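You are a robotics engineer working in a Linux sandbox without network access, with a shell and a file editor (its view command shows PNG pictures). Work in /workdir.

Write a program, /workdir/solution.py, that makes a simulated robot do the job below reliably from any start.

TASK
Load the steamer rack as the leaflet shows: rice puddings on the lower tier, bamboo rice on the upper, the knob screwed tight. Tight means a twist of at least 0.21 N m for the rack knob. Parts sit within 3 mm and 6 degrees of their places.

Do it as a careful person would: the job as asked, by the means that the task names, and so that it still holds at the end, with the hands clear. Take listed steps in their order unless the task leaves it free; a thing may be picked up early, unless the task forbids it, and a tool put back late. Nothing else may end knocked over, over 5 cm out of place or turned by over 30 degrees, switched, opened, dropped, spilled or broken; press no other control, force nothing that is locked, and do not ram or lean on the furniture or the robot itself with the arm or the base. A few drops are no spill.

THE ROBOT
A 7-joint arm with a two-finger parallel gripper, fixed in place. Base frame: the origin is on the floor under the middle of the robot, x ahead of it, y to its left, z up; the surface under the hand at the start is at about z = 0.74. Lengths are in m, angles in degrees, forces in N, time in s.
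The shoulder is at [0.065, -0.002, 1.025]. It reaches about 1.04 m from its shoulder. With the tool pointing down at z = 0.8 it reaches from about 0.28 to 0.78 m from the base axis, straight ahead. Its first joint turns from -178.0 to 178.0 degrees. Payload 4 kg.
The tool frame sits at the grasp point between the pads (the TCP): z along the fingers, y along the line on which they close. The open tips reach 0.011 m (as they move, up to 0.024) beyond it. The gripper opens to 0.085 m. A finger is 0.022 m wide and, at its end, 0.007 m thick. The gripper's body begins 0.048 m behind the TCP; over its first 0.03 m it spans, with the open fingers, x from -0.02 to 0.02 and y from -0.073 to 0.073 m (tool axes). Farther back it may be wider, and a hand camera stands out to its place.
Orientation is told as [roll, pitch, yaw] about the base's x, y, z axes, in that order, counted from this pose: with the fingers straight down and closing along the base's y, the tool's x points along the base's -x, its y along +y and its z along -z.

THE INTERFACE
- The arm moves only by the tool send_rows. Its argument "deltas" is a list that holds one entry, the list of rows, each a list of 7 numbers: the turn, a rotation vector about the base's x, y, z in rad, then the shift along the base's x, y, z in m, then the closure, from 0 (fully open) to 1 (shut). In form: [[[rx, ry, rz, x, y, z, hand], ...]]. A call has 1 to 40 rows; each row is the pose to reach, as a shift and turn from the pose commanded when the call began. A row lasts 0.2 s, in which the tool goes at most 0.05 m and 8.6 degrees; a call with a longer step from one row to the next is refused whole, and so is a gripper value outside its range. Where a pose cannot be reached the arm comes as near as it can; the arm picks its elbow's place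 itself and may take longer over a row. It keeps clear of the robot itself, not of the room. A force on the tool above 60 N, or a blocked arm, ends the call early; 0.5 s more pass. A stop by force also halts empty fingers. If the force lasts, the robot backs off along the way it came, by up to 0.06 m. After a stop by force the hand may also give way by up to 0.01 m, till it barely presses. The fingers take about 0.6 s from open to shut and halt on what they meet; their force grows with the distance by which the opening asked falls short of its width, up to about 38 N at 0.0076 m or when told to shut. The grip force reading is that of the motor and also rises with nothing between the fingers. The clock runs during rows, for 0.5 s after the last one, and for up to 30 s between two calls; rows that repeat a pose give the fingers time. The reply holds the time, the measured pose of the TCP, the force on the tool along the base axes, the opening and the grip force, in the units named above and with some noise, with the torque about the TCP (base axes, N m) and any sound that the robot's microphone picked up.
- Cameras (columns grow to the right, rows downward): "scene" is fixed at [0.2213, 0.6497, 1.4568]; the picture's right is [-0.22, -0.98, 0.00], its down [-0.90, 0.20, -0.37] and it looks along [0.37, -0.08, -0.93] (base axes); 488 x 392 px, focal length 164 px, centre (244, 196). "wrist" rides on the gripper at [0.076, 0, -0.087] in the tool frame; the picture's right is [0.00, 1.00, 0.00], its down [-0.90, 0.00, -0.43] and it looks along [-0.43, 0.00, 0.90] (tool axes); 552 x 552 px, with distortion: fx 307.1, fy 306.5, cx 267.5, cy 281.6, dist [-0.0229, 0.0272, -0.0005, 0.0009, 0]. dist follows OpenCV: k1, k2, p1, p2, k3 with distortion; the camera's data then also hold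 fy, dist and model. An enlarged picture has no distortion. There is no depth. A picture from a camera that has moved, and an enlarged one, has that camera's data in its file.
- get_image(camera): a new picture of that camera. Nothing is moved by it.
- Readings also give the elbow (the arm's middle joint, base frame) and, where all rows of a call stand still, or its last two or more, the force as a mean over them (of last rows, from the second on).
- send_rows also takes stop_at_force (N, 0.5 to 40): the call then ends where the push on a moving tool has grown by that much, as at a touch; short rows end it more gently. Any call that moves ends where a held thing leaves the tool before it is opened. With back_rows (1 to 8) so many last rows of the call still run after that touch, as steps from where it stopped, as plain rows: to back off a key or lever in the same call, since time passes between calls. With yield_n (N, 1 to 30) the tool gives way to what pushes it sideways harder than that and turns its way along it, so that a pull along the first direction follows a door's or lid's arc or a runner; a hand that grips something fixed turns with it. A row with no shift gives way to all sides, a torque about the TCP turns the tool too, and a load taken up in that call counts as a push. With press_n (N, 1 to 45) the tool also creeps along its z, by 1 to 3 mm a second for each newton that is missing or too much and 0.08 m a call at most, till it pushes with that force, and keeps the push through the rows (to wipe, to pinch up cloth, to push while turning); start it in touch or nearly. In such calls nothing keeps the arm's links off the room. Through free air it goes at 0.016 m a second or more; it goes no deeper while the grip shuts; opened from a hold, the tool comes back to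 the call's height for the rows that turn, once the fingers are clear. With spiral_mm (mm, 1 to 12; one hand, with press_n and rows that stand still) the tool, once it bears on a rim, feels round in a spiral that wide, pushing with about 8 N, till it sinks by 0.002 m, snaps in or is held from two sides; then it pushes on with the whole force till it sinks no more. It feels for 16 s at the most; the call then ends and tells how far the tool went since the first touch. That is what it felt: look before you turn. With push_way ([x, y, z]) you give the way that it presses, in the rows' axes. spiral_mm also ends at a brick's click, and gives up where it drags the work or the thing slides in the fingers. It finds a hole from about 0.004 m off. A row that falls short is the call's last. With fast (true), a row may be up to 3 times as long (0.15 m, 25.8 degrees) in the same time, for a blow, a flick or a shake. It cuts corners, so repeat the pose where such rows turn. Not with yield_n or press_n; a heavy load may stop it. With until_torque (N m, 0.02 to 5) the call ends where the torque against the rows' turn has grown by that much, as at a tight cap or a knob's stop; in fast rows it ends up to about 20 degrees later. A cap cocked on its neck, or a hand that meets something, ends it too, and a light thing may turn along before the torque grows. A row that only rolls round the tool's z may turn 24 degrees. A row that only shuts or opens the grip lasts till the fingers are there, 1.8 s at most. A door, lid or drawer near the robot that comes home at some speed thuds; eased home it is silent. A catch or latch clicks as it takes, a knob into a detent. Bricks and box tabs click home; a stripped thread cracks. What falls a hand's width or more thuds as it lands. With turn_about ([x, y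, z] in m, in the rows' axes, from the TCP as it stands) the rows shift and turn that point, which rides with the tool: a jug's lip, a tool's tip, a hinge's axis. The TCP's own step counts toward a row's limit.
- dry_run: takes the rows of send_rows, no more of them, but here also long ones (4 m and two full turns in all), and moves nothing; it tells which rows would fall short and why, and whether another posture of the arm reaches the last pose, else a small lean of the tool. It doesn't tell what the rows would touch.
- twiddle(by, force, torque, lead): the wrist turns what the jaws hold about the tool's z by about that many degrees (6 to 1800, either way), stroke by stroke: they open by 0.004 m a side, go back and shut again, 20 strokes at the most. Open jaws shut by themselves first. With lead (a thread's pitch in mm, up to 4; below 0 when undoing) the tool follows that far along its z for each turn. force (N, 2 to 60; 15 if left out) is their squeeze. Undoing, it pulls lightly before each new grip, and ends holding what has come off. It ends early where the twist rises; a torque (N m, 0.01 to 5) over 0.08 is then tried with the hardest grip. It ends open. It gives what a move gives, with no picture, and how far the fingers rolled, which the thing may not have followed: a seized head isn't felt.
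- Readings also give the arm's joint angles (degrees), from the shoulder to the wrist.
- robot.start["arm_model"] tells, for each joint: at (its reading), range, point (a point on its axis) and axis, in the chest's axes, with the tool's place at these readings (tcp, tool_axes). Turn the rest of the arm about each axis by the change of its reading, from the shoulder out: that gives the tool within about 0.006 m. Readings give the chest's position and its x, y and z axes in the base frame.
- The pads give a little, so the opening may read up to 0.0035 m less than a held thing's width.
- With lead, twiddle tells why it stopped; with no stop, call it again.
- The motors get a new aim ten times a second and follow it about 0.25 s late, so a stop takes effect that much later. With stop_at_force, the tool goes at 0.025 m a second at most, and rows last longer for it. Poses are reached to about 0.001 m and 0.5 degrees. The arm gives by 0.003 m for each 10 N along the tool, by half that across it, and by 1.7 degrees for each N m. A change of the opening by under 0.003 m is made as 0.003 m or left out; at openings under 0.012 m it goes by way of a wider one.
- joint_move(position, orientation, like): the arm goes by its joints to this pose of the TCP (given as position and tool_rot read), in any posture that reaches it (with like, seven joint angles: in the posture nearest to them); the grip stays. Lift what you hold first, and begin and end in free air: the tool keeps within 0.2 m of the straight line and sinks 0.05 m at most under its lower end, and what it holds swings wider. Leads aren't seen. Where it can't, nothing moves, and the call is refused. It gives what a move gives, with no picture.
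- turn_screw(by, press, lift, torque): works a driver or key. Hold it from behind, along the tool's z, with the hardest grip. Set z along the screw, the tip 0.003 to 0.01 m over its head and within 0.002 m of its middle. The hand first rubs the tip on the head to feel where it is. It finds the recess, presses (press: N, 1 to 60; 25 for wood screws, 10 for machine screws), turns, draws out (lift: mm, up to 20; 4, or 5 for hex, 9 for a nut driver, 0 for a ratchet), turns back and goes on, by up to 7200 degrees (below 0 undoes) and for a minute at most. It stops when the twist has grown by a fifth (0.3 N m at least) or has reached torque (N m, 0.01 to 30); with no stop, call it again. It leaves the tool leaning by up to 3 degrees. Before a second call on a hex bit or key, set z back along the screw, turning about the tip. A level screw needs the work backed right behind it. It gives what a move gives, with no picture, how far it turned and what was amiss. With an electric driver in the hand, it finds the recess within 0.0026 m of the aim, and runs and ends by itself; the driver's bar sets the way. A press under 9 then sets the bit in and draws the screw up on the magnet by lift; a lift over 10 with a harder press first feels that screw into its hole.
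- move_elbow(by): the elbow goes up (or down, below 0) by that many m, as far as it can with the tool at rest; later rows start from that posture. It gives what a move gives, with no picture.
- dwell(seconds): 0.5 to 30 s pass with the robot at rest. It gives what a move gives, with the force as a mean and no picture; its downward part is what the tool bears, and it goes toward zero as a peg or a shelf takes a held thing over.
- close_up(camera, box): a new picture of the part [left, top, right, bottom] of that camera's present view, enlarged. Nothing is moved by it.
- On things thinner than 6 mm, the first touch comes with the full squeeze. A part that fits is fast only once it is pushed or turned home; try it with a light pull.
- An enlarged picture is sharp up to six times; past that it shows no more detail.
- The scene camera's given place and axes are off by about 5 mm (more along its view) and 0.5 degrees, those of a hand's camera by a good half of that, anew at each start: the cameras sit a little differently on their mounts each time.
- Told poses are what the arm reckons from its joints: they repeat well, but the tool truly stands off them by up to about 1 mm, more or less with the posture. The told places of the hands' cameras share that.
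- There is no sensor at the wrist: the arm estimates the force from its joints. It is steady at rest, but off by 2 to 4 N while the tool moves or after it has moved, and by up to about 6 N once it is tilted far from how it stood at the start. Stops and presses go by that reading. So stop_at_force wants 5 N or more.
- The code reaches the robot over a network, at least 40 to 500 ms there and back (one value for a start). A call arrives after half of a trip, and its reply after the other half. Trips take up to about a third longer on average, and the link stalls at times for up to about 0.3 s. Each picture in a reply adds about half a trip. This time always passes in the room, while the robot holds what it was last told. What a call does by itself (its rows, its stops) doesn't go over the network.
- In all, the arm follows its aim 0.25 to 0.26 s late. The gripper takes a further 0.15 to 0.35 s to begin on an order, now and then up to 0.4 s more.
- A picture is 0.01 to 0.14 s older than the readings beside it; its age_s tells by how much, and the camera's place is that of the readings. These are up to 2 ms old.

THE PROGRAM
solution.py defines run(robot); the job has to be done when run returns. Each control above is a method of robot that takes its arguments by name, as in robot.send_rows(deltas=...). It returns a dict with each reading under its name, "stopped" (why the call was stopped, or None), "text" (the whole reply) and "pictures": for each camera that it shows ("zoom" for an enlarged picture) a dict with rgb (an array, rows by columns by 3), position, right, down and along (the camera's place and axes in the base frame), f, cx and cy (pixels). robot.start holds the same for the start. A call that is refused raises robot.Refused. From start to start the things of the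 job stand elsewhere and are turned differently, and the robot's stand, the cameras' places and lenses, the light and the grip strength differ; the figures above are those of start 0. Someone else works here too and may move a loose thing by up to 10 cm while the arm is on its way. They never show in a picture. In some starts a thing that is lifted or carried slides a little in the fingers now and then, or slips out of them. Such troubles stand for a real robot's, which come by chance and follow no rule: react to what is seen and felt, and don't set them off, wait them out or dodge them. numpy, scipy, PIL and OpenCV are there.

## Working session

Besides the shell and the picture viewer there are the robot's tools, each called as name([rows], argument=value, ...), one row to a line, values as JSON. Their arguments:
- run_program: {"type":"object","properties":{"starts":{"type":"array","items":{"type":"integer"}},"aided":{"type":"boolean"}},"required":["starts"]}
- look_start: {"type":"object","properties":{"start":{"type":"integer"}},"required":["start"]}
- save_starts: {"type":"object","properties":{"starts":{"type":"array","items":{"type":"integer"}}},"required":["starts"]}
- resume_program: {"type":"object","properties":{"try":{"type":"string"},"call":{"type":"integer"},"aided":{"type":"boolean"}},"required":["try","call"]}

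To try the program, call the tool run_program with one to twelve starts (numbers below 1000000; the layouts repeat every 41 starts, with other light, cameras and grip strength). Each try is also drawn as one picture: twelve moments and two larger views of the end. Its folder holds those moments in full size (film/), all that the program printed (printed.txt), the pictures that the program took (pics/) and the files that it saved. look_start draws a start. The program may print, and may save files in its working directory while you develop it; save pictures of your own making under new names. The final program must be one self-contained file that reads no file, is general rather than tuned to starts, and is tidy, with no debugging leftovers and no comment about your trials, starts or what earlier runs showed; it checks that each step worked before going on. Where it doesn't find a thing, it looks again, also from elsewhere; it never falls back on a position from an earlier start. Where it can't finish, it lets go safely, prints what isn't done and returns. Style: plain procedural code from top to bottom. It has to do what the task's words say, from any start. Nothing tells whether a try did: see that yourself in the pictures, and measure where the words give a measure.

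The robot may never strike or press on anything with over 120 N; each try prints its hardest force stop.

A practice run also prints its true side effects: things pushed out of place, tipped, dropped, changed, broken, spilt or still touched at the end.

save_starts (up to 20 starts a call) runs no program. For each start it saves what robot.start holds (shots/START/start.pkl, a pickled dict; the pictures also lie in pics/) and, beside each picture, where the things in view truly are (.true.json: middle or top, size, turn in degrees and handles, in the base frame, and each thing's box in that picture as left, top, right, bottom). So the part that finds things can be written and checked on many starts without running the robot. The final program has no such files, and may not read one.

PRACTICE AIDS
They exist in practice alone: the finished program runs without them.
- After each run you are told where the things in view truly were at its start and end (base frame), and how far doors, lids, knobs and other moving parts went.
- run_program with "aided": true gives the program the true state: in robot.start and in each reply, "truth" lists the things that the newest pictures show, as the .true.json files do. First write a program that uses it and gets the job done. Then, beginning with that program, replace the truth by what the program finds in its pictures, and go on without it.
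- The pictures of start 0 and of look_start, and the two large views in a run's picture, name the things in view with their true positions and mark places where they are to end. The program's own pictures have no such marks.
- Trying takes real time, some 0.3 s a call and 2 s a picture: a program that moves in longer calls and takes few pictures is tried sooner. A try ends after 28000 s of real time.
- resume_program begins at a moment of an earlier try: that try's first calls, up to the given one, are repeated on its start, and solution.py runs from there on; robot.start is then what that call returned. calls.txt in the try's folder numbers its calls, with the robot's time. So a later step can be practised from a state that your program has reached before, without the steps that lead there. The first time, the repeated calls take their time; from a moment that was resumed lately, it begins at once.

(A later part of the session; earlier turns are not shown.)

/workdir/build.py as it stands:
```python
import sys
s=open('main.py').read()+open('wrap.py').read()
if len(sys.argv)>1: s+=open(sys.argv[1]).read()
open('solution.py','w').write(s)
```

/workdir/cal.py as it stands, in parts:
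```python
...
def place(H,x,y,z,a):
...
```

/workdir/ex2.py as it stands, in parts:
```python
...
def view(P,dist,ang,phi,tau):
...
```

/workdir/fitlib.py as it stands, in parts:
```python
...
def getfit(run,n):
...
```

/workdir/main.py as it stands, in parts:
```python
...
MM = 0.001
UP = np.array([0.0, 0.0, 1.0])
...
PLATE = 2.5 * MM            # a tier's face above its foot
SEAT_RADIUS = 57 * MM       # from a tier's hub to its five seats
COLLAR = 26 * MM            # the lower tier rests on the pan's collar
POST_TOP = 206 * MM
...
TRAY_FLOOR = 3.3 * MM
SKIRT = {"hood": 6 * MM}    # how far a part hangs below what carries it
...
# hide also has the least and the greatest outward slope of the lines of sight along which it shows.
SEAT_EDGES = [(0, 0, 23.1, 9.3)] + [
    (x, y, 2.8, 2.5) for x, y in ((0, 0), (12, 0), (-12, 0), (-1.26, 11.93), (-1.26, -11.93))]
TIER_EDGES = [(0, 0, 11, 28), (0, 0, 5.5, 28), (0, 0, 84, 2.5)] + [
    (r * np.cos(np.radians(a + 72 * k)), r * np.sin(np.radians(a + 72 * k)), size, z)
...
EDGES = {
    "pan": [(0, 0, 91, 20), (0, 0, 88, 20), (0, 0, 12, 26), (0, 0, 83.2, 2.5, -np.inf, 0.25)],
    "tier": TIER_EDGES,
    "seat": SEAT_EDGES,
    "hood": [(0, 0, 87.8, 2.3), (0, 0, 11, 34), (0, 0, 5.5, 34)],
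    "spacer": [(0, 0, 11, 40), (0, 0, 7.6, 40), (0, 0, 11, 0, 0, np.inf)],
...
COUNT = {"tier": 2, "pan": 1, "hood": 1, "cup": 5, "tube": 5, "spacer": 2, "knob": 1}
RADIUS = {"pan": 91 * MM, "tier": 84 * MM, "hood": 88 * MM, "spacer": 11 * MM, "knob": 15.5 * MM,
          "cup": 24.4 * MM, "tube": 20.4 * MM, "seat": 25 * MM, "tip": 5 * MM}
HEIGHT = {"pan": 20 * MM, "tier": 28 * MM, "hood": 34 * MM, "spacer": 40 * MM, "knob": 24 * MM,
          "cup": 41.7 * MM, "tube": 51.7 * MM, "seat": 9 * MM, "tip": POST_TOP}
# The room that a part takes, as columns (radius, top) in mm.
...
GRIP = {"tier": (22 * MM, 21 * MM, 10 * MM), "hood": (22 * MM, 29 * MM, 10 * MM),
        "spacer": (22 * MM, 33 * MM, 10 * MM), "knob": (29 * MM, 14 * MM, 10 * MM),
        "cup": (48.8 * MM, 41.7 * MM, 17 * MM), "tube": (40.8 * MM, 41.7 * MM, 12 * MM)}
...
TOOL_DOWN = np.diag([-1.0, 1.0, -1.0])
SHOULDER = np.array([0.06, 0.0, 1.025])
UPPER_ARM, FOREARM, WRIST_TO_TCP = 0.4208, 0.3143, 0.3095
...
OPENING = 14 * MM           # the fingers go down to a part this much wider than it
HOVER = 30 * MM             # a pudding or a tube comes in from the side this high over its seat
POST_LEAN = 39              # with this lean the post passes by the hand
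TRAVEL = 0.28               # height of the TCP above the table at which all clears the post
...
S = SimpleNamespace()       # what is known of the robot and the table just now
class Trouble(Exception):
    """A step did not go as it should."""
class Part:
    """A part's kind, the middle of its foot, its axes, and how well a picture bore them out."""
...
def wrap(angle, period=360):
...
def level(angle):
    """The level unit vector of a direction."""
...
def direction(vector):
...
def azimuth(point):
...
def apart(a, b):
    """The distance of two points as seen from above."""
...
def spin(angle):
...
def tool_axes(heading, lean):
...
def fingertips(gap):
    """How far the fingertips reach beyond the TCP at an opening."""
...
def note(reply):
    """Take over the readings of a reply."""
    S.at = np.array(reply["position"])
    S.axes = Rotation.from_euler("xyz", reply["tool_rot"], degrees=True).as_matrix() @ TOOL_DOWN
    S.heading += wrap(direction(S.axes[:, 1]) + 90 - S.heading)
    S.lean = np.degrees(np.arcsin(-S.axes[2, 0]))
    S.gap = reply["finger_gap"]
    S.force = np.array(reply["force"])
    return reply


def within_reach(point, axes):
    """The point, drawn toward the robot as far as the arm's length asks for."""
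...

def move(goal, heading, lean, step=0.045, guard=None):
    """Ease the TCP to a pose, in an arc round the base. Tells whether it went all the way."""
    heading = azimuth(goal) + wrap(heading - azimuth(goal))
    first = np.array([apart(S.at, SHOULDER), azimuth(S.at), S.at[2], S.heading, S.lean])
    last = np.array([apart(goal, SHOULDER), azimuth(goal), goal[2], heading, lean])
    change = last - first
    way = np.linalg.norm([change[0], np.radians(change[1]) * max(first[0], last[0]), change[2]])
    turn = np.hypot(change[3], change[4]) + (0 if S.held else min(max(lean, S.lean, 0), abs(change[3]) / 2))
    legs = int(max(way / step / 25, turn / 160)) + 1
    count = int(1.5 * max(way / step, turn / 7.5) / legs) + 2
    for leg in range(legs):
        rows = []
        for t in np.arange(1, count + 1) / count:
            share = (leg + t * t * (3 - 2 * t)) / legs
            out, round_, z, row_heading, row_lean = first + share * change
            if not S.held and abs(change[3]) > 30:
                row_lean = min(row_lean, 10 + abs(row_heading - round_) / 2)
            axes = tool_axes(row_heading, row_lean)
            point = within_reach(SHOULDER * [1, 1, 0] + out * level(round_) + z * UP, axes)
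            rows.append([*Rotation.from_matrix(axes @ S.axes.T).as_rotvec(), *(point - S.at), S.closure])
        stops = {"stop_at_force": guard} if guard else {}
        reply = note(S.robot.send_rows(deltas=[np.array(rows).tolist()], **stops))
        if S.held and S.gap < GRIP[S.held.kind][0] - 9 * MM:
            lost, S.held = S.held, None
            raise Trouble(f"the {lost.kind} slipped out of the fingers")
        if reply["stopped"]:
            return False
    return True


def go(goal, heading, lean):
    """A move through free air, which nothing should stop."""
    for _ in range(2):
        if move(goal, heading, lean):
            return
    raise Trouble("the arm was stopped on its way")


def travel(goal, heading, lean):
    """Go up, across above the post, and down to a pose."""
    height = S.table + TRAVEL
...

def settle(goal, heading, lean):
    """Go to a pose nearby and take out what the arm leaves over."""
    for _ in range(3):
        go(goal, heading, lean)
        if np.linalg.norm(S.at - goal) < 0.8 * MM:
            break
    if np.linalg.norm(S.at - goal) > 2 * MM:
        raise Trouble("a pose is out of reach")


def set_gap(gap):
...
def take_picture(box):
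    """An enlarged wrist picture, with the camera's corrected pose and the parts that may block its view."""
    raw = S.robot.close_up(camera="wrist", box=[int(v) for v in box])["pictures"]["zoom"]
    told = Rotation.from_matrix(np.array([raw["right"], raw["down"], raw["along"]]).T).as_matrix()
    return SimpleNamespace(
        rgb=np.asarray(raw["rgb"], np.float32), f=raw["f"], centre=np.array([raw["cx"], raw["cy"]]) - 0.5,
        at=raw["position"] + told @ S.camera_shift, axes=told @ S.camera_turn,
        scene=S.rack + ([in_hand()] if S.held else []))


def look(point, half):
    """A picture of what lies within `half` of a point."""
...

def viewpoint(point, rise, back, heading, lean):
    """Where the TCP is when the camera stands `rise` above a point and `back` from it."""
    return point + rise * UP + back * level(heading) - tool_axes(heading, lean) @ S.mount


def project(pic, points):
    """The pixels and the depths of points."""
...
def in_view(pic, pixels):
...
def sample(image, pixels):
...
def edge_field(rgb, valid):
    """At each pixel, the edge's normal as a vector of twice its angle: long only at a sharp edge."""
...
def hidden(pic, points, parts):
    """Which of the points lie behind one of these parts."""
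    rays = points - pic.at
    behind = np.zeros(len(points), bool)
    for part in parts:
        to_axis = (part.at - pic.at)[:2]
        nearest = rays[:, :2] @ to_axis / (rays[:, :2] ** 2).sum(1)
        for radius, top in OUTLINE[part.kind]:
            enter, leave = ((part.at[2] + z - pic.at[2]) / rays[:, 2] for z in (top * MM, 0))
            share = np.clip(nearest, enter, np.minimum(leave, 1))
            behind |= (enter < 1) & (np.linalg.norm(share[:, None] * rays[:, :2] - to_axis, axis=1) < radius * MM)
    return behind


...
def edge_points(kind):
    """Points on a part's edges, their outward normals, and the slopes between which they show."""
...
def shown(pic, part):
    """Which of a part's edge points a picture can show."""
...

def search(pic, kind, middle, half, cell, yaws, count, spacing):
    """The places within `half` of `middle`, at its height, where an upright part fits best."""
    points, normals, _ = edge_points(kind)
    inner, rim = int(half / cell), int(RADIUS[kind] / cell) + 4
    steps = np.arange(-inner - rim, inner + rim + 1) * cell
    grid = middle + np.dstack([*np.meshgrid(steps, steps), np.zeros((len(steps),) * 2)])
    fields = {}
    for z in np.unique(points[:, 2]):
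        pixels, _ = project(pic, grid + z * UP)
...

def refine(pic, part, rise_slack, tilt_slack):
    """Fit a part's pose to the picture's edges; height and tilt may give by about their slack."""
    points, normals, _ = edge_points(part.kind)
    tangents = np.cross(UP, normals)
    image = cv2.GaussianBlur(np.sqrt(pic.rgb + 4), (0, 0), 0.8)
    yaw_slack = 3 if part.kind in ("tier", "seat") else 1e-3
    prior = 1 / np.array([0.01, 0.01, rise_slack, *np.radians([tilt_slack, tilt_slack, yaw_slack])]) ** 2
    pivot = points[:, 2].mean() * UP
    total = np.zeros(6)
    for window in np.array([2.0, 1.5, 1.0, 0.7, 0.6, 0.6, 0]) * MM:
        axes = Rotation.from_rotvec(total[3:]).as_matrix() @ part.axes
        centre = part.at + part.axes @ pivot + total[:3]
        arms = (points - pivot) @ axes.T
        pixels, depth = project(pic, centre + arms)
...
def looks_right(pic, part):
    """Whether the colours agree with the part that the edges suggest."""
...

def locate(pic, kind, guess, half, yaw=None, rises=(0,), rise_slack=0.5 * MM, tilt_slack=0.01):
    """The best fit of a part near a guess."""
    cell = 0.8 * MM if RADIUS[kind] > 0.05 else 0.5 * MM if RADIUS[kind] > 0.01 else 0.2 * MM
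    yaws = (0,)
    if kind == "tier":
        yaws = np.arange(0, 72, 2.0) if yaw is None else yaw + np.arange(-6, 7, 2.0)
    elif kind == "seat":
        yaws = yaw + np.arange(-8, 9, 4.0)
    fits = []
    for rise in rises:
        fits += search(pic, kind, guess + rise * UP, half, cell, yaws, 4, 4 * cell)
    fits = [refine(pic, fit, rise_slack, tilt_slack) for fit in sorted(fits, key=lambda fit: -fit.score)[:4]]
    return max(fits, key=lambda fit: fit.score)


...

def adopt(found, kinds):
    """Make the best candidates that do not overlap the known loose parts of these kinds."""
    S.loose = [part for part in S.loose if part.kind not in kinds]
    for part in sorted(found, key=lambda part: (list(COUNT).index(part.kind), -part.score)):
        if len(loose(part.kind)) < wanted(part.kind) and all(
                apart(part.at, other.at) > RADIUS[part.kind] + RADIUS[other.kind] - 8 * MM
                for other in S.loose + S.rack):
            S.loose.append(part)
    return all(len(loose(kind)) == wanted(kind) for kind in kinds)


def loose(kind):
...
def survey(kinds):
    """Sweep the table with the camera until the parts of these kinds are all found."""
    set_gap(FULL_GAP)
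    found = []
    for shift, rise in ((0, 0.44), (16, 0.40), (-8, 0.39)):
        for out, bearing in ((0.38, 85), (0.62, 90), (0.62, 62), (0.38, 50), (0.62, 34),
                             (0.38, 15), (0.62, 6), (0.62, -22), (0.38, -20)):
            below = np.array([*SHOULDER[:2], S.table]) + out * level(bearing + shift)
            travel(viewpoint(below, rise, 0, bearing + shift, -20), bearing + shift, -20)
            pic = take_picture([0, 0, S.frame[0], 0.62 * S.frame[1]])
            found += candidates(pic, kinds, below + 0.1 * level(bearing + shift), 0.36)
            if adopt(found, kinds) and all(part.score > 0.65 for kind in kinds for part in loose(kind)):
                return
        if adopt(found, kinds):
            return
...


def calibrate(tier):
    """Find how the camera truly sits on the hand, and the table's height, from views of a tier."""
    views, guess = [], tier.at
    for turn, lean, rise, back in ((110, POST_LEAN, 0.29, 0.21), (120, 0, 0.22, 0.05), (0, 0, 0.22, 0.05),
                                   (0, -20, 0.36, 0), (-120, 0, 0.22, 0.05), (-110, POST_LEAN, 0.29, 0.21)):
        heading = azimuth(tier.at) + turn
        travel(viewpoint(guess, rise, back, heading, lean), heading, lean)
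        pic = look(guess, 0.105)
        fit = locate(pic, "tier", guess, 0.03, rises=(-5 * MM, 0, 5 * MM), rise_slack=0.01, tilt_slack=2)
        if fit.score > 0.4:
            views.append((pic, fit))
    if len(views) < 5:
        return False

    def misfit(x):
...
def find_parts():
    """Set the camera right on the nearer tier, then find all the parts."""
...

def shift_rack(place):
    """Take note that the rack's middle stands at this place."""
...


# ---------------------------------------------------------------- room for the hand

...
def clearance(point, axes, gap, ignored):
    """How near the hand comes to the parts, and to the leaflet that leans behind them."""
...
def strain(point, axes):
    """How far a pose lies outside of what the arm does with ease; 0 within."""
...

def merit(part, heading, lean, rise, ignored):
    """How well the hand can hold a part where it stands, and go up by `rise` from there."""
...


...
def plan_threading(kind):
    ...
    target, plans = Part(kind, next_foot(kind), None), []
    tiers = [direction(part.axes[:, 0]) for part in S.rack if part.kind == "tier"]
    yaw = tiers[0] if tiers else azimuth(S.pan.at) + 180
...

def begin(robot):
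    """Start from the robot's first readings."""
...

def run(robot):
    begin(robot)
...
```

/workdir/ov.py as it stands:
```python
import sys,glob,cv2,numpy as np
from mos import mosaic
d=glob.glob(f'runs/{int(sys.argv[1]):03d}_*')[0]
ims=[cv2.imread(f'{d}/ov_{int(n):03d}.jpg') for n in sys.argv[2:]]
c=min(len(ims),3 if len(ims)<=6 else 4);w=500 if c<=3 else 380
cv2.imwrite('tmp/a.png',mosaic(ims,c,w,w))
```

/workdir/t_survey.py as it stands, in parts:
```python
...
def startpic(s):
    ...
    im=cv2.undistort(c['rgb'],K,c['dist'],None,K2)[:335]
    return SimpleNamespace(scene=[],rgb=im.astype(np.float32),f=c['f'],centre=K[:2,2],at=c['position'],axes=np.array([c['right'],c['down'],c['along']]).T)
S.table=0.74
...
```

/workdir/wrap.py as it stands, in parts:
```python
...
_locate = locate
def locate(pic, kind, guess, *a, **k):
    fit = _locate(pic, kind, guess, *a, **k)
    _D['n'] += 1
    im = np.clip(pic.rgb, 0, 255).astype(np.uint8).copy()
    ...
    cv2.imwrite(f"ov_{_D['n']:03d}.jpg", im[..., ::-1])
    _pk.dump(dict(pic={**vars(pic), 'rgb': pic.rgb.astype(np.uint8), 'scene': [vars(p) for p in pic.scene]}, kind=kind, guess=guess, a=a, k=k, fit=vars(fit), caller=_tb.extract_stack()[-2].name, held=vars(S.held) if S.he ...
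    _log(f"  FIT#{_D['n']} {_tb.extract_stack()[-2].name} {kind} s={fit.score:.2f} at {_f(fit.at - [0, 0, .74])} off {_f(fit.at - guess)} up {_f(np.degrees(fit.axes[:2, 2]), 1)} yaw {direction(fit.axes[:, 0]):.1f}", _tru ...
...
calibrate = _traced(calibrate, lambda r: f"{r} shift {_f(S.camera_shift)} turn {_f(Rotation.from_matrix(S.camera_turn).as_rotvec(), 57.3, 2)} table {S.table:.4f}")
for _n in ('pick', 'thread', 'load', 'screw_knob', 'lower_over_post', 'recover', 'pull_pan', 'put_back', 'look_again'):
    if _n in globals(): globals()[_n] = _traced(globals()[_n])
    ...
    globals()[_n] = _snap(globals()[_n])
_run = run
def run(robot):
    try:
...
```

```bash
cd /workdir && python - <<'EOF'
s=open('main.py').read()
s=s.replace("COLLAR = 26 * MM ","COLLAR = 28 * MM ").replace("(0, 0, 12, 26), (0, 0, 83.2","(0, 0, 12, 28), (0, 0, 83.2")
s=s.replace('''    "seat": SEAT_EDGES,
''','')
a=s.index('SEAT_EDGES = ');b=s.index('TIER_EDGES = ');s=s[:a]+s[b:]
s=s.replace(', "seat": 25 * MM','').replace(', "seat": 9 * MM','').replace('part.kind in ("tier", "seat")','part.kind == "tier"')

a=s.index('def move(');b=s.index('def settle(')
s=s[:a]+'''def move(goal, heading, lean, step=0.045, guard=None):
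    """Ease the TCP to a pose, in an arc round the base. Tells whether it went all the way."""
    heading = azimuth(goal) + wrap(heading - azimuth(goal))
    first = np.array([apart(S.at, SHOULDER), azimuth(S.at), S.at[2], S.heading, S.lean])
    last = np.array([apart(goal, SHOULDER), azimuth(goal), goal[2], heading, lean])
    change = last - first
    way = np.linalg.norm([change[0], np.radians(change[1]) * max(first[0], last[0]), change[2]])
    way += WRIST_TO_TCP * np.radians(abs(change[4]) + abs(change[3] * np.sin(np.radians(lean)))) / 2
    turn = np.hypot(change[3], change[4])
    legs = int(max(way / step / 25, turn / 180)) + 1
    count = int(1.5 * max(way / step, turn / 7.5) / legs) + 2
    for leg in range(legs):
        rows = []
        for t in np.arange(1, count + 1) / count:
            out, round_, z, row_heading, row_lean = first + (leg + t * t * (3 - 2 * t)) / legs * change
            axes = tool_axes(row_heading, row_lean)
            point = within_reach(SHOULDER * [1, 1, 0] + out * level(round_) + z * UP, axes)
            rows.append([*Rotation.from_matrix(axes @ S.axes.T).as_rotvec(), *(point - S.at), S.closure])
        stops = {"stop_at_force": guard} if guard else {}
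        reply = note(S.robot.send_rows(deltas=[np.array(rows).tolist()], **stops))
        if S.held and S.gap < GRIP[S.held.kind][0] - 9 * MM:
            lost, S.held = S.held, None
            raise Trouble(f"the {lost.kind} slipped out of the fingers")
        if reply["stopped"] or np.linalg.norm(S.at - point) > 5 * MM or np.abs(S.axes - axes).max() > 0.05:
            return False
    return True


def go(goal, heading, lean):
    """A move through free air, which nothing should stop."""
    for _ in range(2):
        if move(goal, heading, lean):
            return
    raise Trouble("the arm was stopped on its way")


def rise():
    """Go straight up until the hand and what it holds clear the post."""
    if S.at[2] < S.table + TRAVEL - 0.01:
        go(np.array([*S.at[:2], S.table + TRAVEL]), S.heading, S.lean)


def travel(goal, heading, lean):
    """Go up, across above the post, and down to a pose."""
    rise()
    height = max(goal[2], S.table + TRAVEL)
    ends = [(S.at, wrap(S.heading - azimuth(S.at)), S.lean), (goal, wrap(heading - azimuth(goal)), lean)]
    # The wrist cannot bend far enough to lean the hand away from the robot: it passes there upright.
    upright = not S.held and (ends[0][1] * ends[1][1] < 0 or min(abs(ends[0][1]), abs(ends[1][1])) < 60)
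    for point, turn, tilt in ends:
        if tilt > 20 and (upright or apart(point, SHOULDER) > 0.72 and apart(S.at, goal) > 0.15):
            corner = SHOULDER + min(apart(point, SHOULDER), 0.64) * level(azimuth(point))
            go(np.array([*corner[:2], max(point[2], height)]), azimuth(point) + turn, 0 if upright else tilt)
    go(np.array([*goal[:2], height]), heading, lean)
    if goal[2] < height:
        go(goal, heading, lean)


'''+s[b:]

a=s.index('def search(');b=s.index('def refine(')
s=s[:a]+'''def search(pic, guess, half, cell, yaws, count, spacing):
    """The best fits of a part shifted by up to `half` from a guess and turned by one of the yaws."""
    points, normals, _ = edge_points(guess.kind)
    inner, rim = int(half / cell), int(RADIUS[guess.kind] / cell) + 4
    steps = np.arange(-inner - rim, inner + rim + 1) * cell
    grid = guess.at + np.dstack(np.meshgrid(steps, steps)) @ guess.axes[:, :2].T
    fields = {}
    for z in np.unique(points[:, 2]):
        pixels, _ = project(pic, grid + z * guess.axes[:, 2])
        fields[z] = edge_field(sample(pic.rgb, pixels), in_view(pic, pixels))
    scores = []
    for yaw in yaws:
        cells = np.round((points @ spin(yaw).T)[:, :2] / cell).astype(int) + rim
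        twice = 2 * np.arctan2(normals[:, 1], normals[:, 0]) + 2 * np.radians(yaw)
        used = shown(pic, Part(guess.kind, guess.at, guess.axes @ spin(yaw))) | (half > 0.05)
        score = 0
        for z, field in fields.items():
            on = used & (points[:, 2] == z)
            stencil = np.zeros((2 * rim + 1, 2 * rim + 1, 2), np.float32)
            np.add.at(stencil, (cells[on, 1], cells[on, 0]), np.c_[np.cos(twice[on]), np.sin(twice[on])])
            score = score + cv2.matchTemplate(field, stencil, cv2.TM_CCORR) / max(used.sum(), 0.2 * len(used))
        scores.append(score)
    best, turned = np.max(scores, 0), np.argmax(scores, 0)
    found = []
    for _ in range(count):
        row, column = np.unravel_index(best.argmax(), best.shape)
        found.append(Part(guess.kind, grid[row + rim, column + rim],
                          guess.axes @ spin(yaws[turned[row, column]]), best[row, column]))
        cv2.circle(best, (int(column), int(row)), int(spacing / cell), -1, -1)
    return found


'''+s[b:]
a=s.index('def locate(');b=s.index('def adopt(')
s=s[:a]+'''def locate(pic, guess, half, turn=6, rises=(0,), rise_slack=0.5 * MM, tilt_slack=0.01):
    """The best fit of a part within `half` of a guess; a tier may also have turned by `turn`."""
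    radius = RADIUS[guess.kind]
    cell = (0.8 if radius > 0.05 else 0.5 if radius > 0.01 else 0.2) * MM
    yaws = np.arange(-turn, turn + 1, 2.0) if guess.kind == "tier" else (0,)
    fits = []
    for lift in rises:
        fits += search(pic, Part(guess.kind, guess.at + lift * UP, guess.axes), half, cell, yaws, 4, 4 * cell)
    fits = [guess] + sorted(fits, key=lambda fit: -fit.score)[:4]
    return max((refine(pic, fit, rise_slack, tilt_slack) for fit in fits), key=lambda fit: fit.score)


# ---------------------------------------------------------------- finding the parts

def candidates(pic, kinds, middle, half):
    """All that might be parts of these kinds, standing within `half` of `middle`."""
    found = []
    for kind in kinds:
        big = RADIUS[kind] > 0.05
        foot = np.array([*middle[:2], S.table + (TRAY_FLOOR if kind in ("cup", "tube") else 0)])
        yaws = np.arange(0, 72, 3.0) if kind == "tier" else (0,)
        found += search(pic, Part(kind, foot, np.eye(3)), half, (1.5 if big else 1.0) * MM, yaws,
                        COUNT[kind] + (1 if big else 8), RADIUS[kind])
    return [part for part in found if part.score > 0.4 and looks_right(pic, part)]


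'''+s[b:]
s=s.replace('''    views, guess = [], tier.at
    for turn, lean, rise, back in''','''    views = []
    for turn, lean, height, back in''')
s=s.replace('''        travel(viewpoint(guess, rise, back, heading, lean), heading, lean)
        pic = look(guess, 0.105)
        fit = locate(pic, "tier", guess, 0.03, rises=(-5 * MM, 0, 5 * MM), rise_slack=0.01, tilt_slack=2)
        if fit.score > 0.4:''','''        travel(viewpoint(tier.at, height, back, heading, lean), heading, lean)
        pic = look(tier.at, 0.105)
        fit = locate(pic, tier, 0.03, rises=(-5 * MM, 0, 5 * MM), rise_slack=0.01, tilt_slack=2)
        if fit.score > 0.6:''')
s=s.replace('''def viewpoint(point, rise, back, heading, lean):
    """Where the TCP is when the camera stands `rise` above a point and `back` from it."""
    return point + rise * UP''','''def viewpoint(point, height, back, heading, lean):
    """Where the TCP is when the camera stands `height` above a point and `back` from it."""
    return point + height * UP''')
s=s.replace("for shift, rise in ((0, 0.44)","for shift, height in ((0, 0.44)").replace("viewpoint(below, rise, 0,","viewpoint(below, height, 0,")

a=s.index('def shift_rack(');b=s.index('# ---------------------------------------------------------------- room for')
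s=s[:a]+'''def top_of_rack():
    """The uppermost of the wide parts in the rack: the pan, a tier or the hood."""
    return [part for part in S.rack if RADIUS[part.kind] > 0.05][-1]


def follow(part, fit):
    """Take note that a part of the rack was seen at a new pose; the rest has gone along."""
    shift = (fit.at - part.at) * [1, 1, 0]
    for other in S.rack:
        other.at = other.at + shift
    part.at, part.axes = fit.at, fit.axes


def find_rack():
    """With an empty hand, look for the rack from above, also from other sides."""
    top = top_of_rack()
    for turn in (0, 90, -90):
        heading = azimuth(top.at) + turn
        travel(viewpoint(S.pan.at, 0.46, 0, heading, -20), heading, -20)
        pic = look(top.at, 0.21)
        yaws = np.arange(-36, 36, 2.0) if top.kind == "tier" else (0,)
        for guess in search(pic, Part(top.kind, top.at, top.axes), 0.13, 1.2 * MM, yaws, 3, 0.02):
            follow(top, guess)
            fit = locate(pic, top, 4 * MM, rise_slack=1 * MM, tilt_slack=1.5)
            if fit.score > 0.6:
                return follow(top, fit)
    raise Trouble("the rack was not found")


'''+s[b:]

a=s.index('def merit(');b=s.index('def begin(')
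s=s[:a]+'''def merit(part, heading, lean, lift, ignored):
    """How well the hand can hold a part where it stands, and go up by `lift` from there."""
    point, axes = grip_point(part, heading, lean), tool_axes(heading, lean)
    room = clearance(point, axes, GRIP[part.kind][0] + OPENING, ignored)
    return min(room / MM, 15) - max(strain(point, axes), strain(point + lift * UP, axes))


# ---------------------------------------------------------------- taking and carrying

def grip_point(part, heading, lean):
    """Where the TCP is when the fingers hold a part as they should."""
    width, height, beyond = GRIP[part.kind]
    return part.at + height * part.axes[:, 2] - (fingertips(width) - beyond) * tool_axes(heading, lean)[:, 2]


def in_hand():
    """The held part as it hangs just now."""
    return Part(S.held.kind, S.at + S.axes @ S.held.at, S.axes @ S.held.axes)


def hold(part):
    """Take note of how a part sits in the fingers."""
    S.held = Part(part.kind, S.axes.T @ (part.at - S.at), S.axes.T @ part.axes)


def carry_point(place, heading, lean):
    """Where the TCP is when the held part's foot is at a place."""
    return place - tool_axes(heading, lean) @ S.held.at


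def look_at(part, margin=0.02):
    return look(part.at + HEIGHT[part.kind] / 2 * UP, max(RADIUS[part.kind], HEIGHT[part.kind] / 2) + margin)


def grasp(part, heading, lean):
    """Go down over a part with open fingers and close them on it."""
    goal = grip_point(part, heading, lean)
    settle(goal + 0.03 * UP, heading, lean)
    if not move(goal, heading, lean, step=0.006, guard=8):
        raise Trouble(f"the hand met something on its way down to the {part.kind}")
    set_gap(0)
    if abs(S.gap - GRIP[part.kind][0]) > 6 * MM:
        raise Trouble(f"the fingers missed the {part.kind}")
    hold(part)


def pick(part, heading, lean):
    """Look at a loose part from just above, take it and lift it."""
    set_gap(GRIP[part.kind][0] + OPENING)
    travel(grip_point(part, heading, lean) + 0.07 * UP, heading, lean)
    pic = look_at(part)
    fit = locate(pic, part, 0.012, rise_slack=1 * MM)
    if fit.score < 0.55 or not looks_right(pic, fit):
        raise Trouble(f"the {part.kind} is not where it was")
    part.at, part.axes = fit.at, fit.axes
    grasp(part, heading, lean)
    S.loose.remove(part)
    S.origin = (part, heading, lean)
    go(S.at + 0.02 * UP, heading, lean)


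def check_grip():
    """See how the held part sits in the fingers now."""
    part = in_hand()
    fit = locate(look_at(part, 0.012), part, 6 * MM, rises=np.arange(0, -13, -3) * MM,
                 rise_slack=3 * MM, tilt_slack=2)
    if fit.score > 0.3:
        hold(fit)


def set_down(place, heading, lean):
    """Lower the held part gently until it rests at about this place; tells where its foot got to."""
    move(carry_point(place + 4 * MM * UP, heading, lean), heading, lean, step=0.006, guard=8)
    move(carry_point(place - 3 * MM * UP, heading, lean), heading, lean, step=0.0012, guard=5)
    return in_hand()


def release(opening):
    width, S.held = S.gap, None
    set_gap(width + opening)


def let_go():
    """Free the hand: what it holds goes back to where it came from."""
    if S.held:
        part, heading, lean = S.origin
        travel(carry_point(part.at + 0.03 * UP, heading, lean), heading, lean)
        set_down(part.at, heading, lean)
        release(OPENING)
        S.loose.append(part)
    elif S.closure == 1:
        set_gap(S.gap + OPENING)
    rise()


# ---------------------------------------------------------------- parts that go onto the post

def next_foot(kind):
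    """Where the foot of the next part on the post comes to lie."""
    below = [part for part in S.rack if part.kind in ("tier", "spacer", "hood")]
    top = COLLAR + sum(HEIGHT[part.kind] - SKIRT.get(part.kind, 0) for part in below)
    return np.array([*S.pan.at[:2], S.table + top - SKIRT.get(kind, 0)])


def plan_threading(kind):
    """Which part to take, and the hand's headings at the part and at the post."""
    target, plans = Part(kind, next_foot(kind), np.eye(3)), []
    tiers = [direction(part.axes[:, 0]) for part in S.rack if part.kind == "tier"]
    yaw = tiers[0] if tiers else azimuth(S.pan.at) + 180

    def options(part, side, ignored):
        lift = S.table + TRAVEL - 0.03 - part.at[2]
        return [(azimuth(part.at) + side * turn,
                 merit(part, azimuth(part.at) + side * turn, POST_LEAN, lift, ignored) - abs(turn - 130) / 30)
                for turn in range(69, 166, 3)]

    for side in (1, -1):
        at_post = options(target, side, [part for part in S.rack if part.kind in ("pan", "spacer")])
        for part in loose(kind):
            for take, first in options(part, side, [part]):
                for put, second in at_post:
                    askew = wrap(direction(part.axes[:, 0]) + put - take - yaw, 72) if kind == "tier" else 0
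                    if abs(askew) <= 1.5:
                        plans.append((min(first, second) + (first + second) / 10, part, take, put - askew))
    return max(plans, key=lambda plan: plan[0])[1:]


def find_pan(heading, lean):
    """With a part in the hand, look past it at the pan's rim."""
    spot = carry_point(S.pan.at + 0.1 * level(heading), heading, lean)
    travel(np.array([*spot[:2], S.table + TRAVEL]), heading, lean)
    fit = locate(look(S.pan.at + 0.02 * UP, 0.11), S.pan, 0.02)
    if fit.score < 0.55:
        raise Trouble("the pan is not where it was")
    follow(S.pan, fit)


def lower_over_post(heading, lean):
    """Bring the held part's bore over the post's tip and past the step below the thread."""
    for ahead, aside in ((0, 0), (1.5, 0), (-1.5, 0), (0, 1.5), (0, -1.5), (3, 0), (-3, 0)):
        tip = S.pan.at + POST_TOP * UP + (ahead * level(heading) + aside * level(heading + 90)) * MM
        settle(carry_point(tip + 6 * MM * UP, heading, lean), heading, lean)
        if move(carry_point(tip - 34 * MM * UP, heading, lean), heading, lean, step=0.003, guard=6):
            return
        go(S.at + (tip[2] + 6 * MM - in_hand().at[2]) * UP, heading, lean)
    raise Trouble(f"the {S.held.kind} does not go onto the post")


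def thread(kind):
    """Put a tier, a spacer or the hood onto the post and lower it all the way."""
    part, take, heading = plan_threading(kind)
    pick(part, take, POST_LEAN)
    find_pan(heading, POST_LEAN)
    check_grip()
    lower_over_post(heading, POST_LEAN)
    foot = next_foot(kind)
    placed = set_down(foot, heading, POST_LEAN)
    if placed.at[2] > foot[2] + 5 * MM:
        raise Trouble(f"the {kind} sticks on the post")
    release(OPENING)
    go(S.at + 0.07 * UP, heading, POST_LEAN)
    placed = Part(kind, foot, spin(direction(placed.axes[:, 0])))
    S.rack.append(locate(look_at(placed), placed, 8 * MM, rise_slack=3 * MM, tilt_slack=2))


# ---------------------------------------------------------------- puddings and bamboo rice

def seat(number):
    """The middle of a seat on the uppermost tier."""
    tier = top_of_rack()
    return tier.at + tier.axes @ (SEAT_RADIUS * level(72 * number) + PLATE * UP)


def plan_seating(kind):
    """Which part goes to which seat, with the hand's two headings and its lean."""
    free = [n for n in range(5) if all(part.kind != kind or apart(part.at, seat(n)) > 0.03 for part in S.rack)]
    number = max(free, key=lambda n: apart(seat(n), SHOULDER))
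    part = min(loose(kind), key=lambda part: apart(part.at, SHOULDER))
    target, outward, plans = Part(kind, seat(number), np.eye(3)), direction(seat(number) - S.pan.at), []
    for lean in range(-12, 17, 4):
        second, put = max((merit(target, outward + turn, lean, HOVER, []), outward + turn)
                          for turn in range(-56, 57, 4) if abs(wrap(outward + turn - azimuth(target.at))) <= 160)
        side = np.sign(wrap(put - azimuth(target.at)))
        first, take = max((merit(part, azimuth(part.at) + turn, lean, 0.07, [part]) - abs(turn - 140 * side) / 150,
                           azimuth(part.at) + turn) for turn in range(-160, 161, 8))
        plans.append((min(first, second) + (first + second) / 10 - abs(lean) / 4, take, put, lean))
    return (part, number, *max(plans)[1:])


def find_tier(pic, half):
    """Take the uppermost tier's pose from a picture; an uneven load tilts it on the post."""
    tier = top_of_rack()
    guesses = (tier, Part("tier", tier.at, spin(direction(tier.axes[:, 0]))))
    fit = max((locate(pic, guess, half, rise_slack=1 * MM, tilt_slack=2) for guess in guesses),
              key=lambda fit: fit.score)
    if fit.score > 0.6:
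        follow(tier, fit)
    return fit.score > 0.6


def load(kind):
    """Set a pudding or a tube into a free seat."""
    part, number, take, heading, lean = plan_seating(kind)
    pick(part, take, lean)
    travel(np.array([*S.pan.at[:2], S.table + TRAVEL]), heading, lean)
    if not find_tier(look_at(top_of_rack()), 0.02):
        raise Trouble("the rack is not where it was")
    check_grip()
    aside = 0.055 * level(heading)
    travel(carry_point(seat(number) + HOVER * UP + aside, heading, lean), heading, lean)
    settle(carry_point(seat(number) + HOVER * UP, heading, lean), heading, lean)
    find_tier(take_picture([0, 0, *S.frame]), 4 * MM)
    check_grip()
    settle(carry_point(seat(number) + 12 * MM * UP, heading, lean), heading, lean)
    move(carry_point(seat(number), heading, lean), heading, lean, step=0.002, guard=6)
    release(9 * MM)
    go(S.at + HOVER * UP, heading, lean)
    placed = Part(kind, seat(number), np.eye(3))
    S.rack.append(locate(look_at(placed), placed, 10 * MM, rises=(0, -5 * MM), rise_slack=3 * MM, tilt_slack=5))
    go(S.at + aside, heading, lean)


# ---------------------------------------------------------------- the knob

def screw_knob(kind):
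    """Set the knob onto the thread and turn it tight."""
    knob = loose(kind)[0]
    take = max((merit(knob, azimuth(knob.at) + turn, 0, 0.07, [knob]) - abs(abs(turn) - 100) / 100,
                azimuth(knob.at) + turn) for turn in range(-160, 161, 8))[1]
    pick(knob, take, 0)
    heading = azimuth(S.pan.at) + wrap(take - azimuth(knob.at))
    travel(np.array([*S.pan.at[:2], S.table + TRAVEL]), heading, 0)
    hood = top_of_rack()
    follow(hood, locate(look_at(hood), hood, 0.02, rise_slack=2 * MM, tilt_slack=2))
    fit = locate(look(S.pan.at + POST_TOP * UP, 0.02), Part("tip", S.pan.at, np.eye(3)), 4 * MM)
    check_grip()
    tip = fit.at + POST_TOP * UP
    settle(carry_point(tip + 4 * MM * UP, heading, 0), heading, 0)
    move(carry_point(tip - 10 * MM * UP, heading, 0), heading, 0, step=0.001, guard=5)
    S.held = None
    for _ in range(4):
        note(S.robot.twiddle(by=1800, force=15, torque=0.3, lead=1))
        take_picture([0, 0, *S.frame])


# ---------------------------------------------------------------- the job

'''+s[b:]
a=s.index('def run(')
s=s[:a]+'''def insist(step, kind):
    """Do a step; after a trouble, free the hand, find everything anew and try again."""
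    for attempt in range(4):
        try:
            if attempt:
                find_rack()
                survey([kind])
            step(kind)
            return True
        except Trouble as trouble:
            print(f"{kind}: {trouble}")
            let_go()
    return False


STEPS = ([(thread, "tier")] + 5 * [(load, "cup")] + [(thread, "spacer"), (thread, "tier")] + 5 * [(load, "tube")]
         + [(thread, "spacer"), (thread, "hood"), (screw_knob, "knob")])


def run(robot):
    begin(robot)
    find_parts()
    for step, kind in STEPS:
        if not insist(step, kind):
            break
    rise()
'''
open('main.py','w').write(s)

s=open('wrap.py').read()
s=s.replace('''def locate(pic, kind, guess, *a, **k):
    fit = _locate(pic, kind, guess, *a, **k)
''','''def locate(pic, part, *a, **k):
    kind, guess = part.kind, part.at
    fit = _locate(pic, part, *a, **k)
''')
s=s.replace("kind=kind, guess=guess, a=a","kind=kind, guess=vars(part), a=a")
s=s.replace("_tb.extract_stack()[-2].name","[f.name for f in _tb.extract_stack()[:-1] if f.name[0] != '<'][-1]")
s=s.replace("'recover', 'pull_pan', 'put_back', 'look_again'","'pull_pan', 'let_go', 'find_rack'")
s=s.replace("_run = run\n","STEPS = [(globals()[f.__name__], k) for f, k in STEPS]\n_run = run\n")
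open('wrap.py','w').write(s)
s=open('fitlib.py').read()
s=s.replace("    return r\n","    if isinstance(r['guess'],dict): r['guess']=Part(**r['guess'])\n    return r\n",1)
open('fitlib.py','w').write(s)
EOF
python - <<'EOF'
from fitlib import *
r=getfit(12,18);g=Part(**r['fit']);r=getfit(12,20)
for p in r['pic'].scene:
    if p.kind=='tier': p.at=g.at
f=locate(r['pic'],g,4*MM,rise_slack=1*MM,tilt_slack=2);print(g.at,f.at,f.score,np.degrees(f.axes[:2,2]))
EOF
python t_plan.py 5 && python build.py && python ov.py 12 9 14 15 20 22 38 42 43
```

```text
[0.59295351 0.127667   0.76876854] [0.59292315 0.12830263 0.76910462] 0.7092430156680554 [1.96830229 2.20116252]
Traceback (most recent call last):
  File "/workdir/t_plan.py", line 17, in <module>
    setup(i);out=f'{i} D={apart(S.pan.at,SHOULDER):.3f} ';t=time.time()
    ~~~~~^^^
  File "/workdir/t_plan.py", line 9, in setup
    p=Part(k,np.array([*t['centre'][:2],foot_height(k)]),spin(t['yaw']))
                                        ^^^^^^^^^^^
NameError: name 'foot_height' is not defined
```

View /workdir/tmp/a.png

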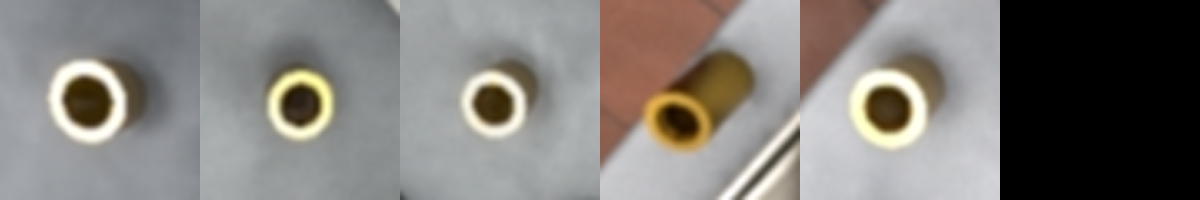

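```bash
cd /workdir && sed -i "s/foot_height(k)/0.74+(0.0033 if k in('cup','tube') else 0)/" t_plan.py && python t_plan.py 5 && python build.py && python ov.py 12 9 14 15 20 22 38 42 43
```

```text
5 D=0.550  T[120:46/0 141:33/0] c[4|-40:17/0 -73:14/0] c[4|160:19/0 73:14/0] c[4|-128:16/0 -142:14/0] c[4|144:22/0 142:14/0] c[0|-136:21/0 -140:4/0] S[129:22/0 138:10/0] T[-165:23/0 -96:31/0] t[0|144:25/0 11:16/0] t[0|144:25/0 77:16/0] t[0|-136:34/0 -110:15/0] t[0|144:32/0 146:16/0] t[0|144:74/0 148:9/0] S[-120:66/0 -144:9/0] H[135:16/0 129:23/0] 4.5
```

View /workdir/tmp/a.png

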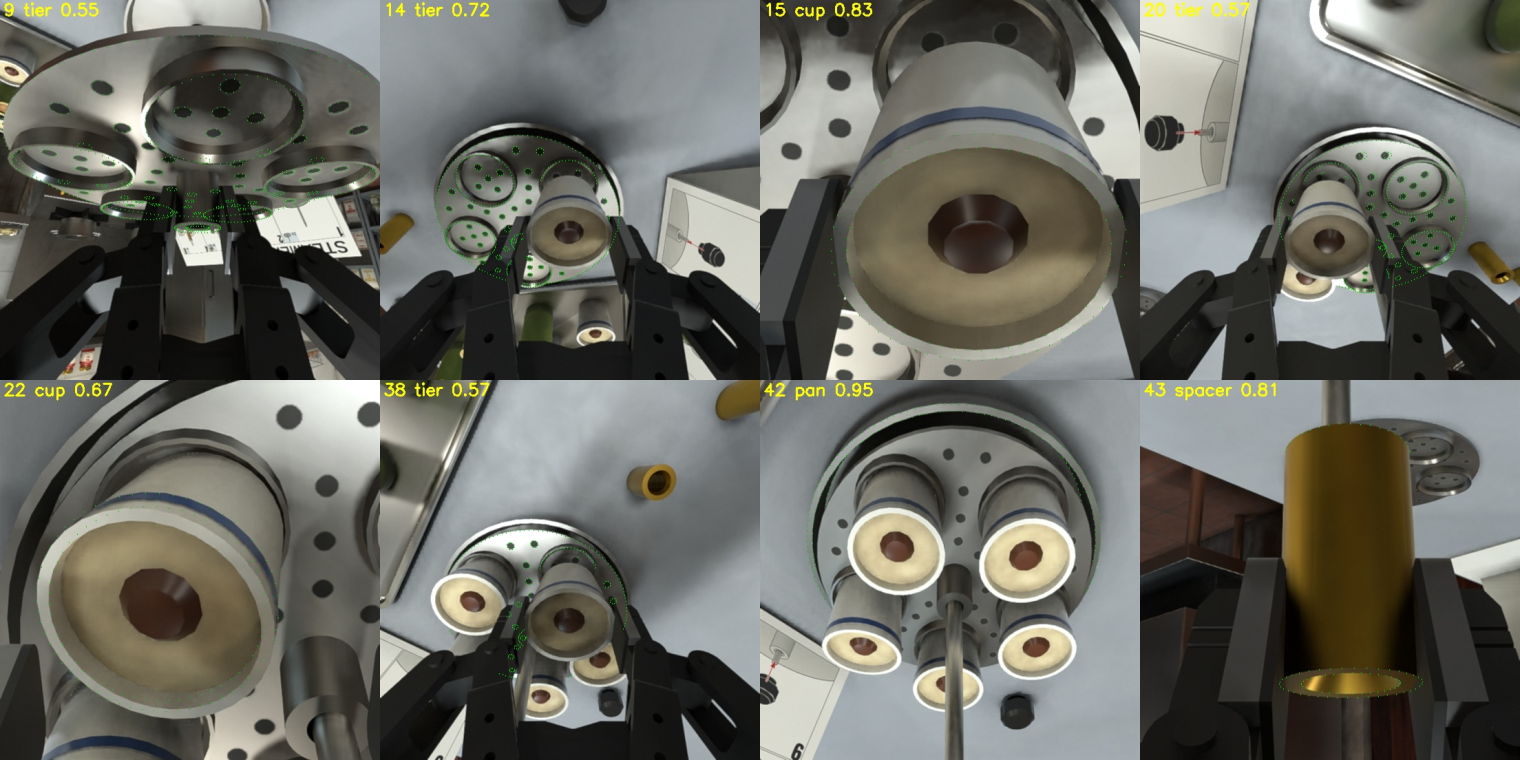

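```bash
cd /workdir && python - <<'EOF'
s=open('main.py').read()
s=s.replace('''        scene=S.rack + ([in_hand()] if S.held else []))''','''        scene=S.rack + ([in_hand()] if S.held else []), tcp=S.at, tool=S.axes, gap=S.gap)''')
s=s.replace('''with the camera's corrected pose and the parts that may block its view."""''','''with the camera's corrected pose and what may block its view."""''')
s=s.replace('''    """Which of the points lie behind one of these parts."""
    rays = points - pic.at
    behind = np.zeros(len(points), bool)
''','''    """Which of the points lie behind the fingers or one of these parts."""
    rays = points - pic.at
    behind = np.zeros(len(points), bool)
    eye, toward = (pic.at - pic.tcp) @ pic.tool, rays @ pic.tool
    for face in (11 * MM, -11 * MM):
        share = (face - eye[0]) / toward[:, 0]
        _, y, z = (eye + share[:, None] * toward).T
        back, out = fingertips(pic.gap) - z, np.abs(y) - pic.gap / 2
        behind |= (share > 0) & (share < 1) & (back > 0) & (out > 0) & (out < 9 * MM + 0.7 * back)
''')
s=s.replace("find_tier(take_picture([0, 0, *S.frame]), 4 * MM)","find_tier(look_at(top_of_rack(), 0), 4 * MM)")
open('main.py','w').write(s)
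s=open('t_survey.py').read()
s=s.replace("SimpleNamespace(scene=[],","SimpleNamespace(scene=[],tcp=np.array(s['position']),tool=TOOL_DOWN,gap=.085,")
open('t_survey.py','w').write(s)
EOF
cat > lg.sh <<'EOF'
#!/bin/bash
# lg.sh run : condensed log
d=$(ls -d runs/$(printf %03d $1)_*)
grep "FIT\|>>\|!!\|TEXT\|twiddle\|<< cal" $d/log.txt | grep -v "FIT.*calibrate\|stopped in row.*as was asked" | cut -c1-${2:-170}
EOF
chmod +x lg.sh; python build.py
```

```text
(no output)
```

run_program(starts=[5,6,0], aided=true)

```text
start 5: the program ran to its end; ended at 1208 s after 547 calls; force stops 0; side effects: none; picture: runs/013_start5/film.png
truly, at the start (base frame, m): steamer pan middle [0.595, 0.128, 0.843], turned -91.0 degrees; steamer tier middle [0.443, 0.3, 0.754], turned -91.0 degrees; rice pudding cup middle [0.41, -0.054, 0.765], turned -89.0 degrees; rice pudding cup middle [0.412, -0.218, 0.765], turned -89.0 degrees; rice pudding cup middle [0.489, -0.135, 0.765], turned -89.0 degrees; rice pudding cup middle [0.567, -0.134, 0.765], turned -89.0 degrees; rice pudding cup middle [0.644, -0.051, 0.765], turned -89.0 degrees; brass spacer middle [0.447, 0.128, 0.76], turned 28.0 degrees; steamer tier middle [0.818, 0.423, 0.754], turned -76.0 degrees; bamboo rice tube middle [0.411, -0.136, 0.77], turned -89.0 degrees; bamboo rice tube middle [0.488, -0.053, 0.77], turned -89.0 degrees; bamboo rice tube middle [0.49, -0.217, 0.77], turned -89.0 degrees; bamboo rice tube middle [0.566, -0.052, 0.77], turned -89.0 degrees; bamboo rice tube middle [0.568, -0.216, 0.77], turned -89.0 degrees; brass spacer middle [0.371, 0.144, 0.76], turned 103.0 degrees; drip hood middle [0.443, 0.511, 0.757], turned -85.0 degrees
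truly, at the end (base frame, m): steamer pan middle [0.594, 0.128, 0.843], turned -93.0 degrees; steamer tier middle [0.592, 0.127, 0.782], turned -152.0 degrees; rice pudding cup middle [0.586, 0.071, 0.792], turned -85.0 degrees; rice pudding cup middle [0.537, 0.117, 0.792], turned -78.0 degrees; steamer tier middle [0.593, 0.127, 0.85], turned -154.0 degrees; bamboo rice tube middle [0.584, 0.072, 0.865], turned -57.0 degrees; bamboo rice tube middle [0.537, 0.12, 0.865], turned -62.0 degrees; drip hood middle [0.594, 0.128, 0.913], turned -133.0 degrees; rack knob middle [0.594, 0.128, 0.942], turned -6.0 degrees; leaflet middle [0.823, -0.066, 0.873], turned -91.0 degrees; pudding tray middle [0.528, -0.134, 0.746], turned -89.0 degrees
cup: the cup slipped out of the fingers
tube: the tube slipped out of the fingers
tube: the tube slipped out of the fingers
Traceback (most recent call last):
  File "solution.py", line 979, in run
    _run(_Robot(robot))
    ~~~~^^^^^^^^^^^^^^^
  File "solution.py", line 897, in run
    rise()
    ~~~~^^
  File "solution.py", line 193, in rise
    go(np.array([*S.at[:2], S.table + TRAVEL]), S.heading, S.lean)
    ~~^^^^^^^^^^^^^^^^^^^^^^^^^^^^^^^^^^^^^^^^^^^^^^^^^^^^^^^^^^^^
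  File "solution.py", line 187, in go
    raise Trouble("the arm was stopped on its way")
<run_path>.Trouble: the arm was stopped on its way

calls 547 clock 1207.8

start 6: the program ran to its end; ended at 1007 s after 445 calls; force stops 0; side effects: none; picture: runs/013_start6/film.png
truly, at the start (base frame, m): steamer pan middle [0.403, 0.437, 0.843], turned -46.0 degrees; steamer tier middle [0.191, 0.476, 0.754], turned -44.0 degrees; rice pudding cup middle [0.403, 0.2, 0.765], turned -46.0 degrees; rice pudding cup middle [0.517, 0.082, 0.765], turned -46.0 degrees; rice pudding cup middle [0.516, 0.195, 0.765], turned -46.0 degrees; rice pudding cup middle [0.572, 0.249, 0.765], turned -46.0 degrees; rice pudding cup middle [0.571, 0.362, 0.765], turned -46.0 degrees; brass spacer middle [0.144, 0.354, 0.76], turned 1.0 degrees; steamer tier middle [0.31, 0.702, 0.754], turned -119.0 degrees; bamboo rice tube middle [0.46, 0.141, 0.77], turned -46.0 degrees; bamboo rice tube middle [0.459, 0.254, 0.77], turned -46.0 degrees; bamboo rice tube middle [0.573, 0.136, 0.77], turned -46.0 degrees; bamboo rice tube middle [0.515, 0.308, 0.77], turned -46.0 degrees; bamboo rice tube middle [0.629, 0.19, 0.77], turned -46.0 degrees; brass spacer middle [0.296, 0.322, 0.76], turned 36.0 degrees; drip hood middle [0.033, 0.61, 0.757], turned -36.0 degrees
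truly, at the end (base frame, m): steamer pan middle [0.401, 0.437, 0.843], turned -109.0 degrees; steamer tier middle [0.4, 0.436, 0.782], turned -101.0 degrees; rice pudding cup middle [0.394, 0.494, 0.792], turned -74.0 degrees; steamer tier middle [0.4, 0.436, 0.85], turned -173.0 degrees; drip hood middle [0.401, 0.436, 0.913], turned -139.0 degrees; rack knob middle [0.401, 0.437, 0.942], turned 150.0 degrees; leaflet middle [0.702, 0.483, 0.873], turned -46.0 degrees; pudding tray middle [0.544, 0.222, 0.746], turned -46.0 degrees
Traceback (most recent call last):
  File "solution.py", line 979, in run
    _run(_Robot(robot))
    ~~~~^^^^^^^^^^^^^^^
  File "solution.py", line 897, in run
    rise()
    ~~~~^^
  File "solution.py", line 193, in rise
    go(np.array([*S.at[:2], S.table + TRAVEL]), S.heading, S.lean)
    ~~^^^^^^^^^^^^^^^^^^^^^^^^^^^^^^^^^^^^^^^^^^^^^^^^^^^^^^^^^^^^
  File "solution.py", line 187, in go
    raise Trouble("the arm was stopped on its way")
<run_path>.Trouble: the arm was stopped on its way

calls 445 clock 1006.7

start 0: the program ran to its end; ended at 980 s after 466 calls; force stops 0; side effects: none; picture: runs/013_start0/film.png
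truly, at the start (base frame, m): steamer pan middle [0.422, 0.376, 0.843], turned -45.0 degrees; steamer tier middle [0.169, 0.387, 0.754], turned -39.0 degrees; rice pudding cup middle [0.393, 0.113, 0.765], turned -44.0 degrees; rice pudding cup middle [0.512, -0.001, 0.765], turned -44.0 degrees; rice pudding cup middle [0.507, 0.112, 0.765], turned -44.0 degrees; rice pudding cup middle [0.561, 0.168, 0.765], turned -44.0 degrees; rice pudding cup middle [0.555, 0.281, 0.765], turned -44.0 degrees; brass spacer middle [0.322, 0.174, 0.76], turned 49.0 degrees; steamer tier middle [0.265, 0.682, 0.754], turned 147.0 degrees; bamboo rice tube middle [0.453, 0.056, 0.77], turned -44.0 degrees; bamboo rice tube middle [0.447, 0.169, 0.77], turned -44.0 degrees; bamboo rice tube middle [0.566, 0.055, 0.77], turned -44.0 degrees; bamboo rice tube middle [0.501, 0.225, 0.77], turned -44.0 degrees; bamboo rice tube middle [0.62, 0.112, 0.77], turned -44.0 degrees; brass spacer middle [0.357, 0.503, 0.76], turned 163.0 degrees; drip hood middle [0.01, 0.538, 0.757], turned -47.0 degrees
truly, at the end (base frame, m): 
hood: the hood slipped out of the fingers
calls 466 clock 979.7
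```

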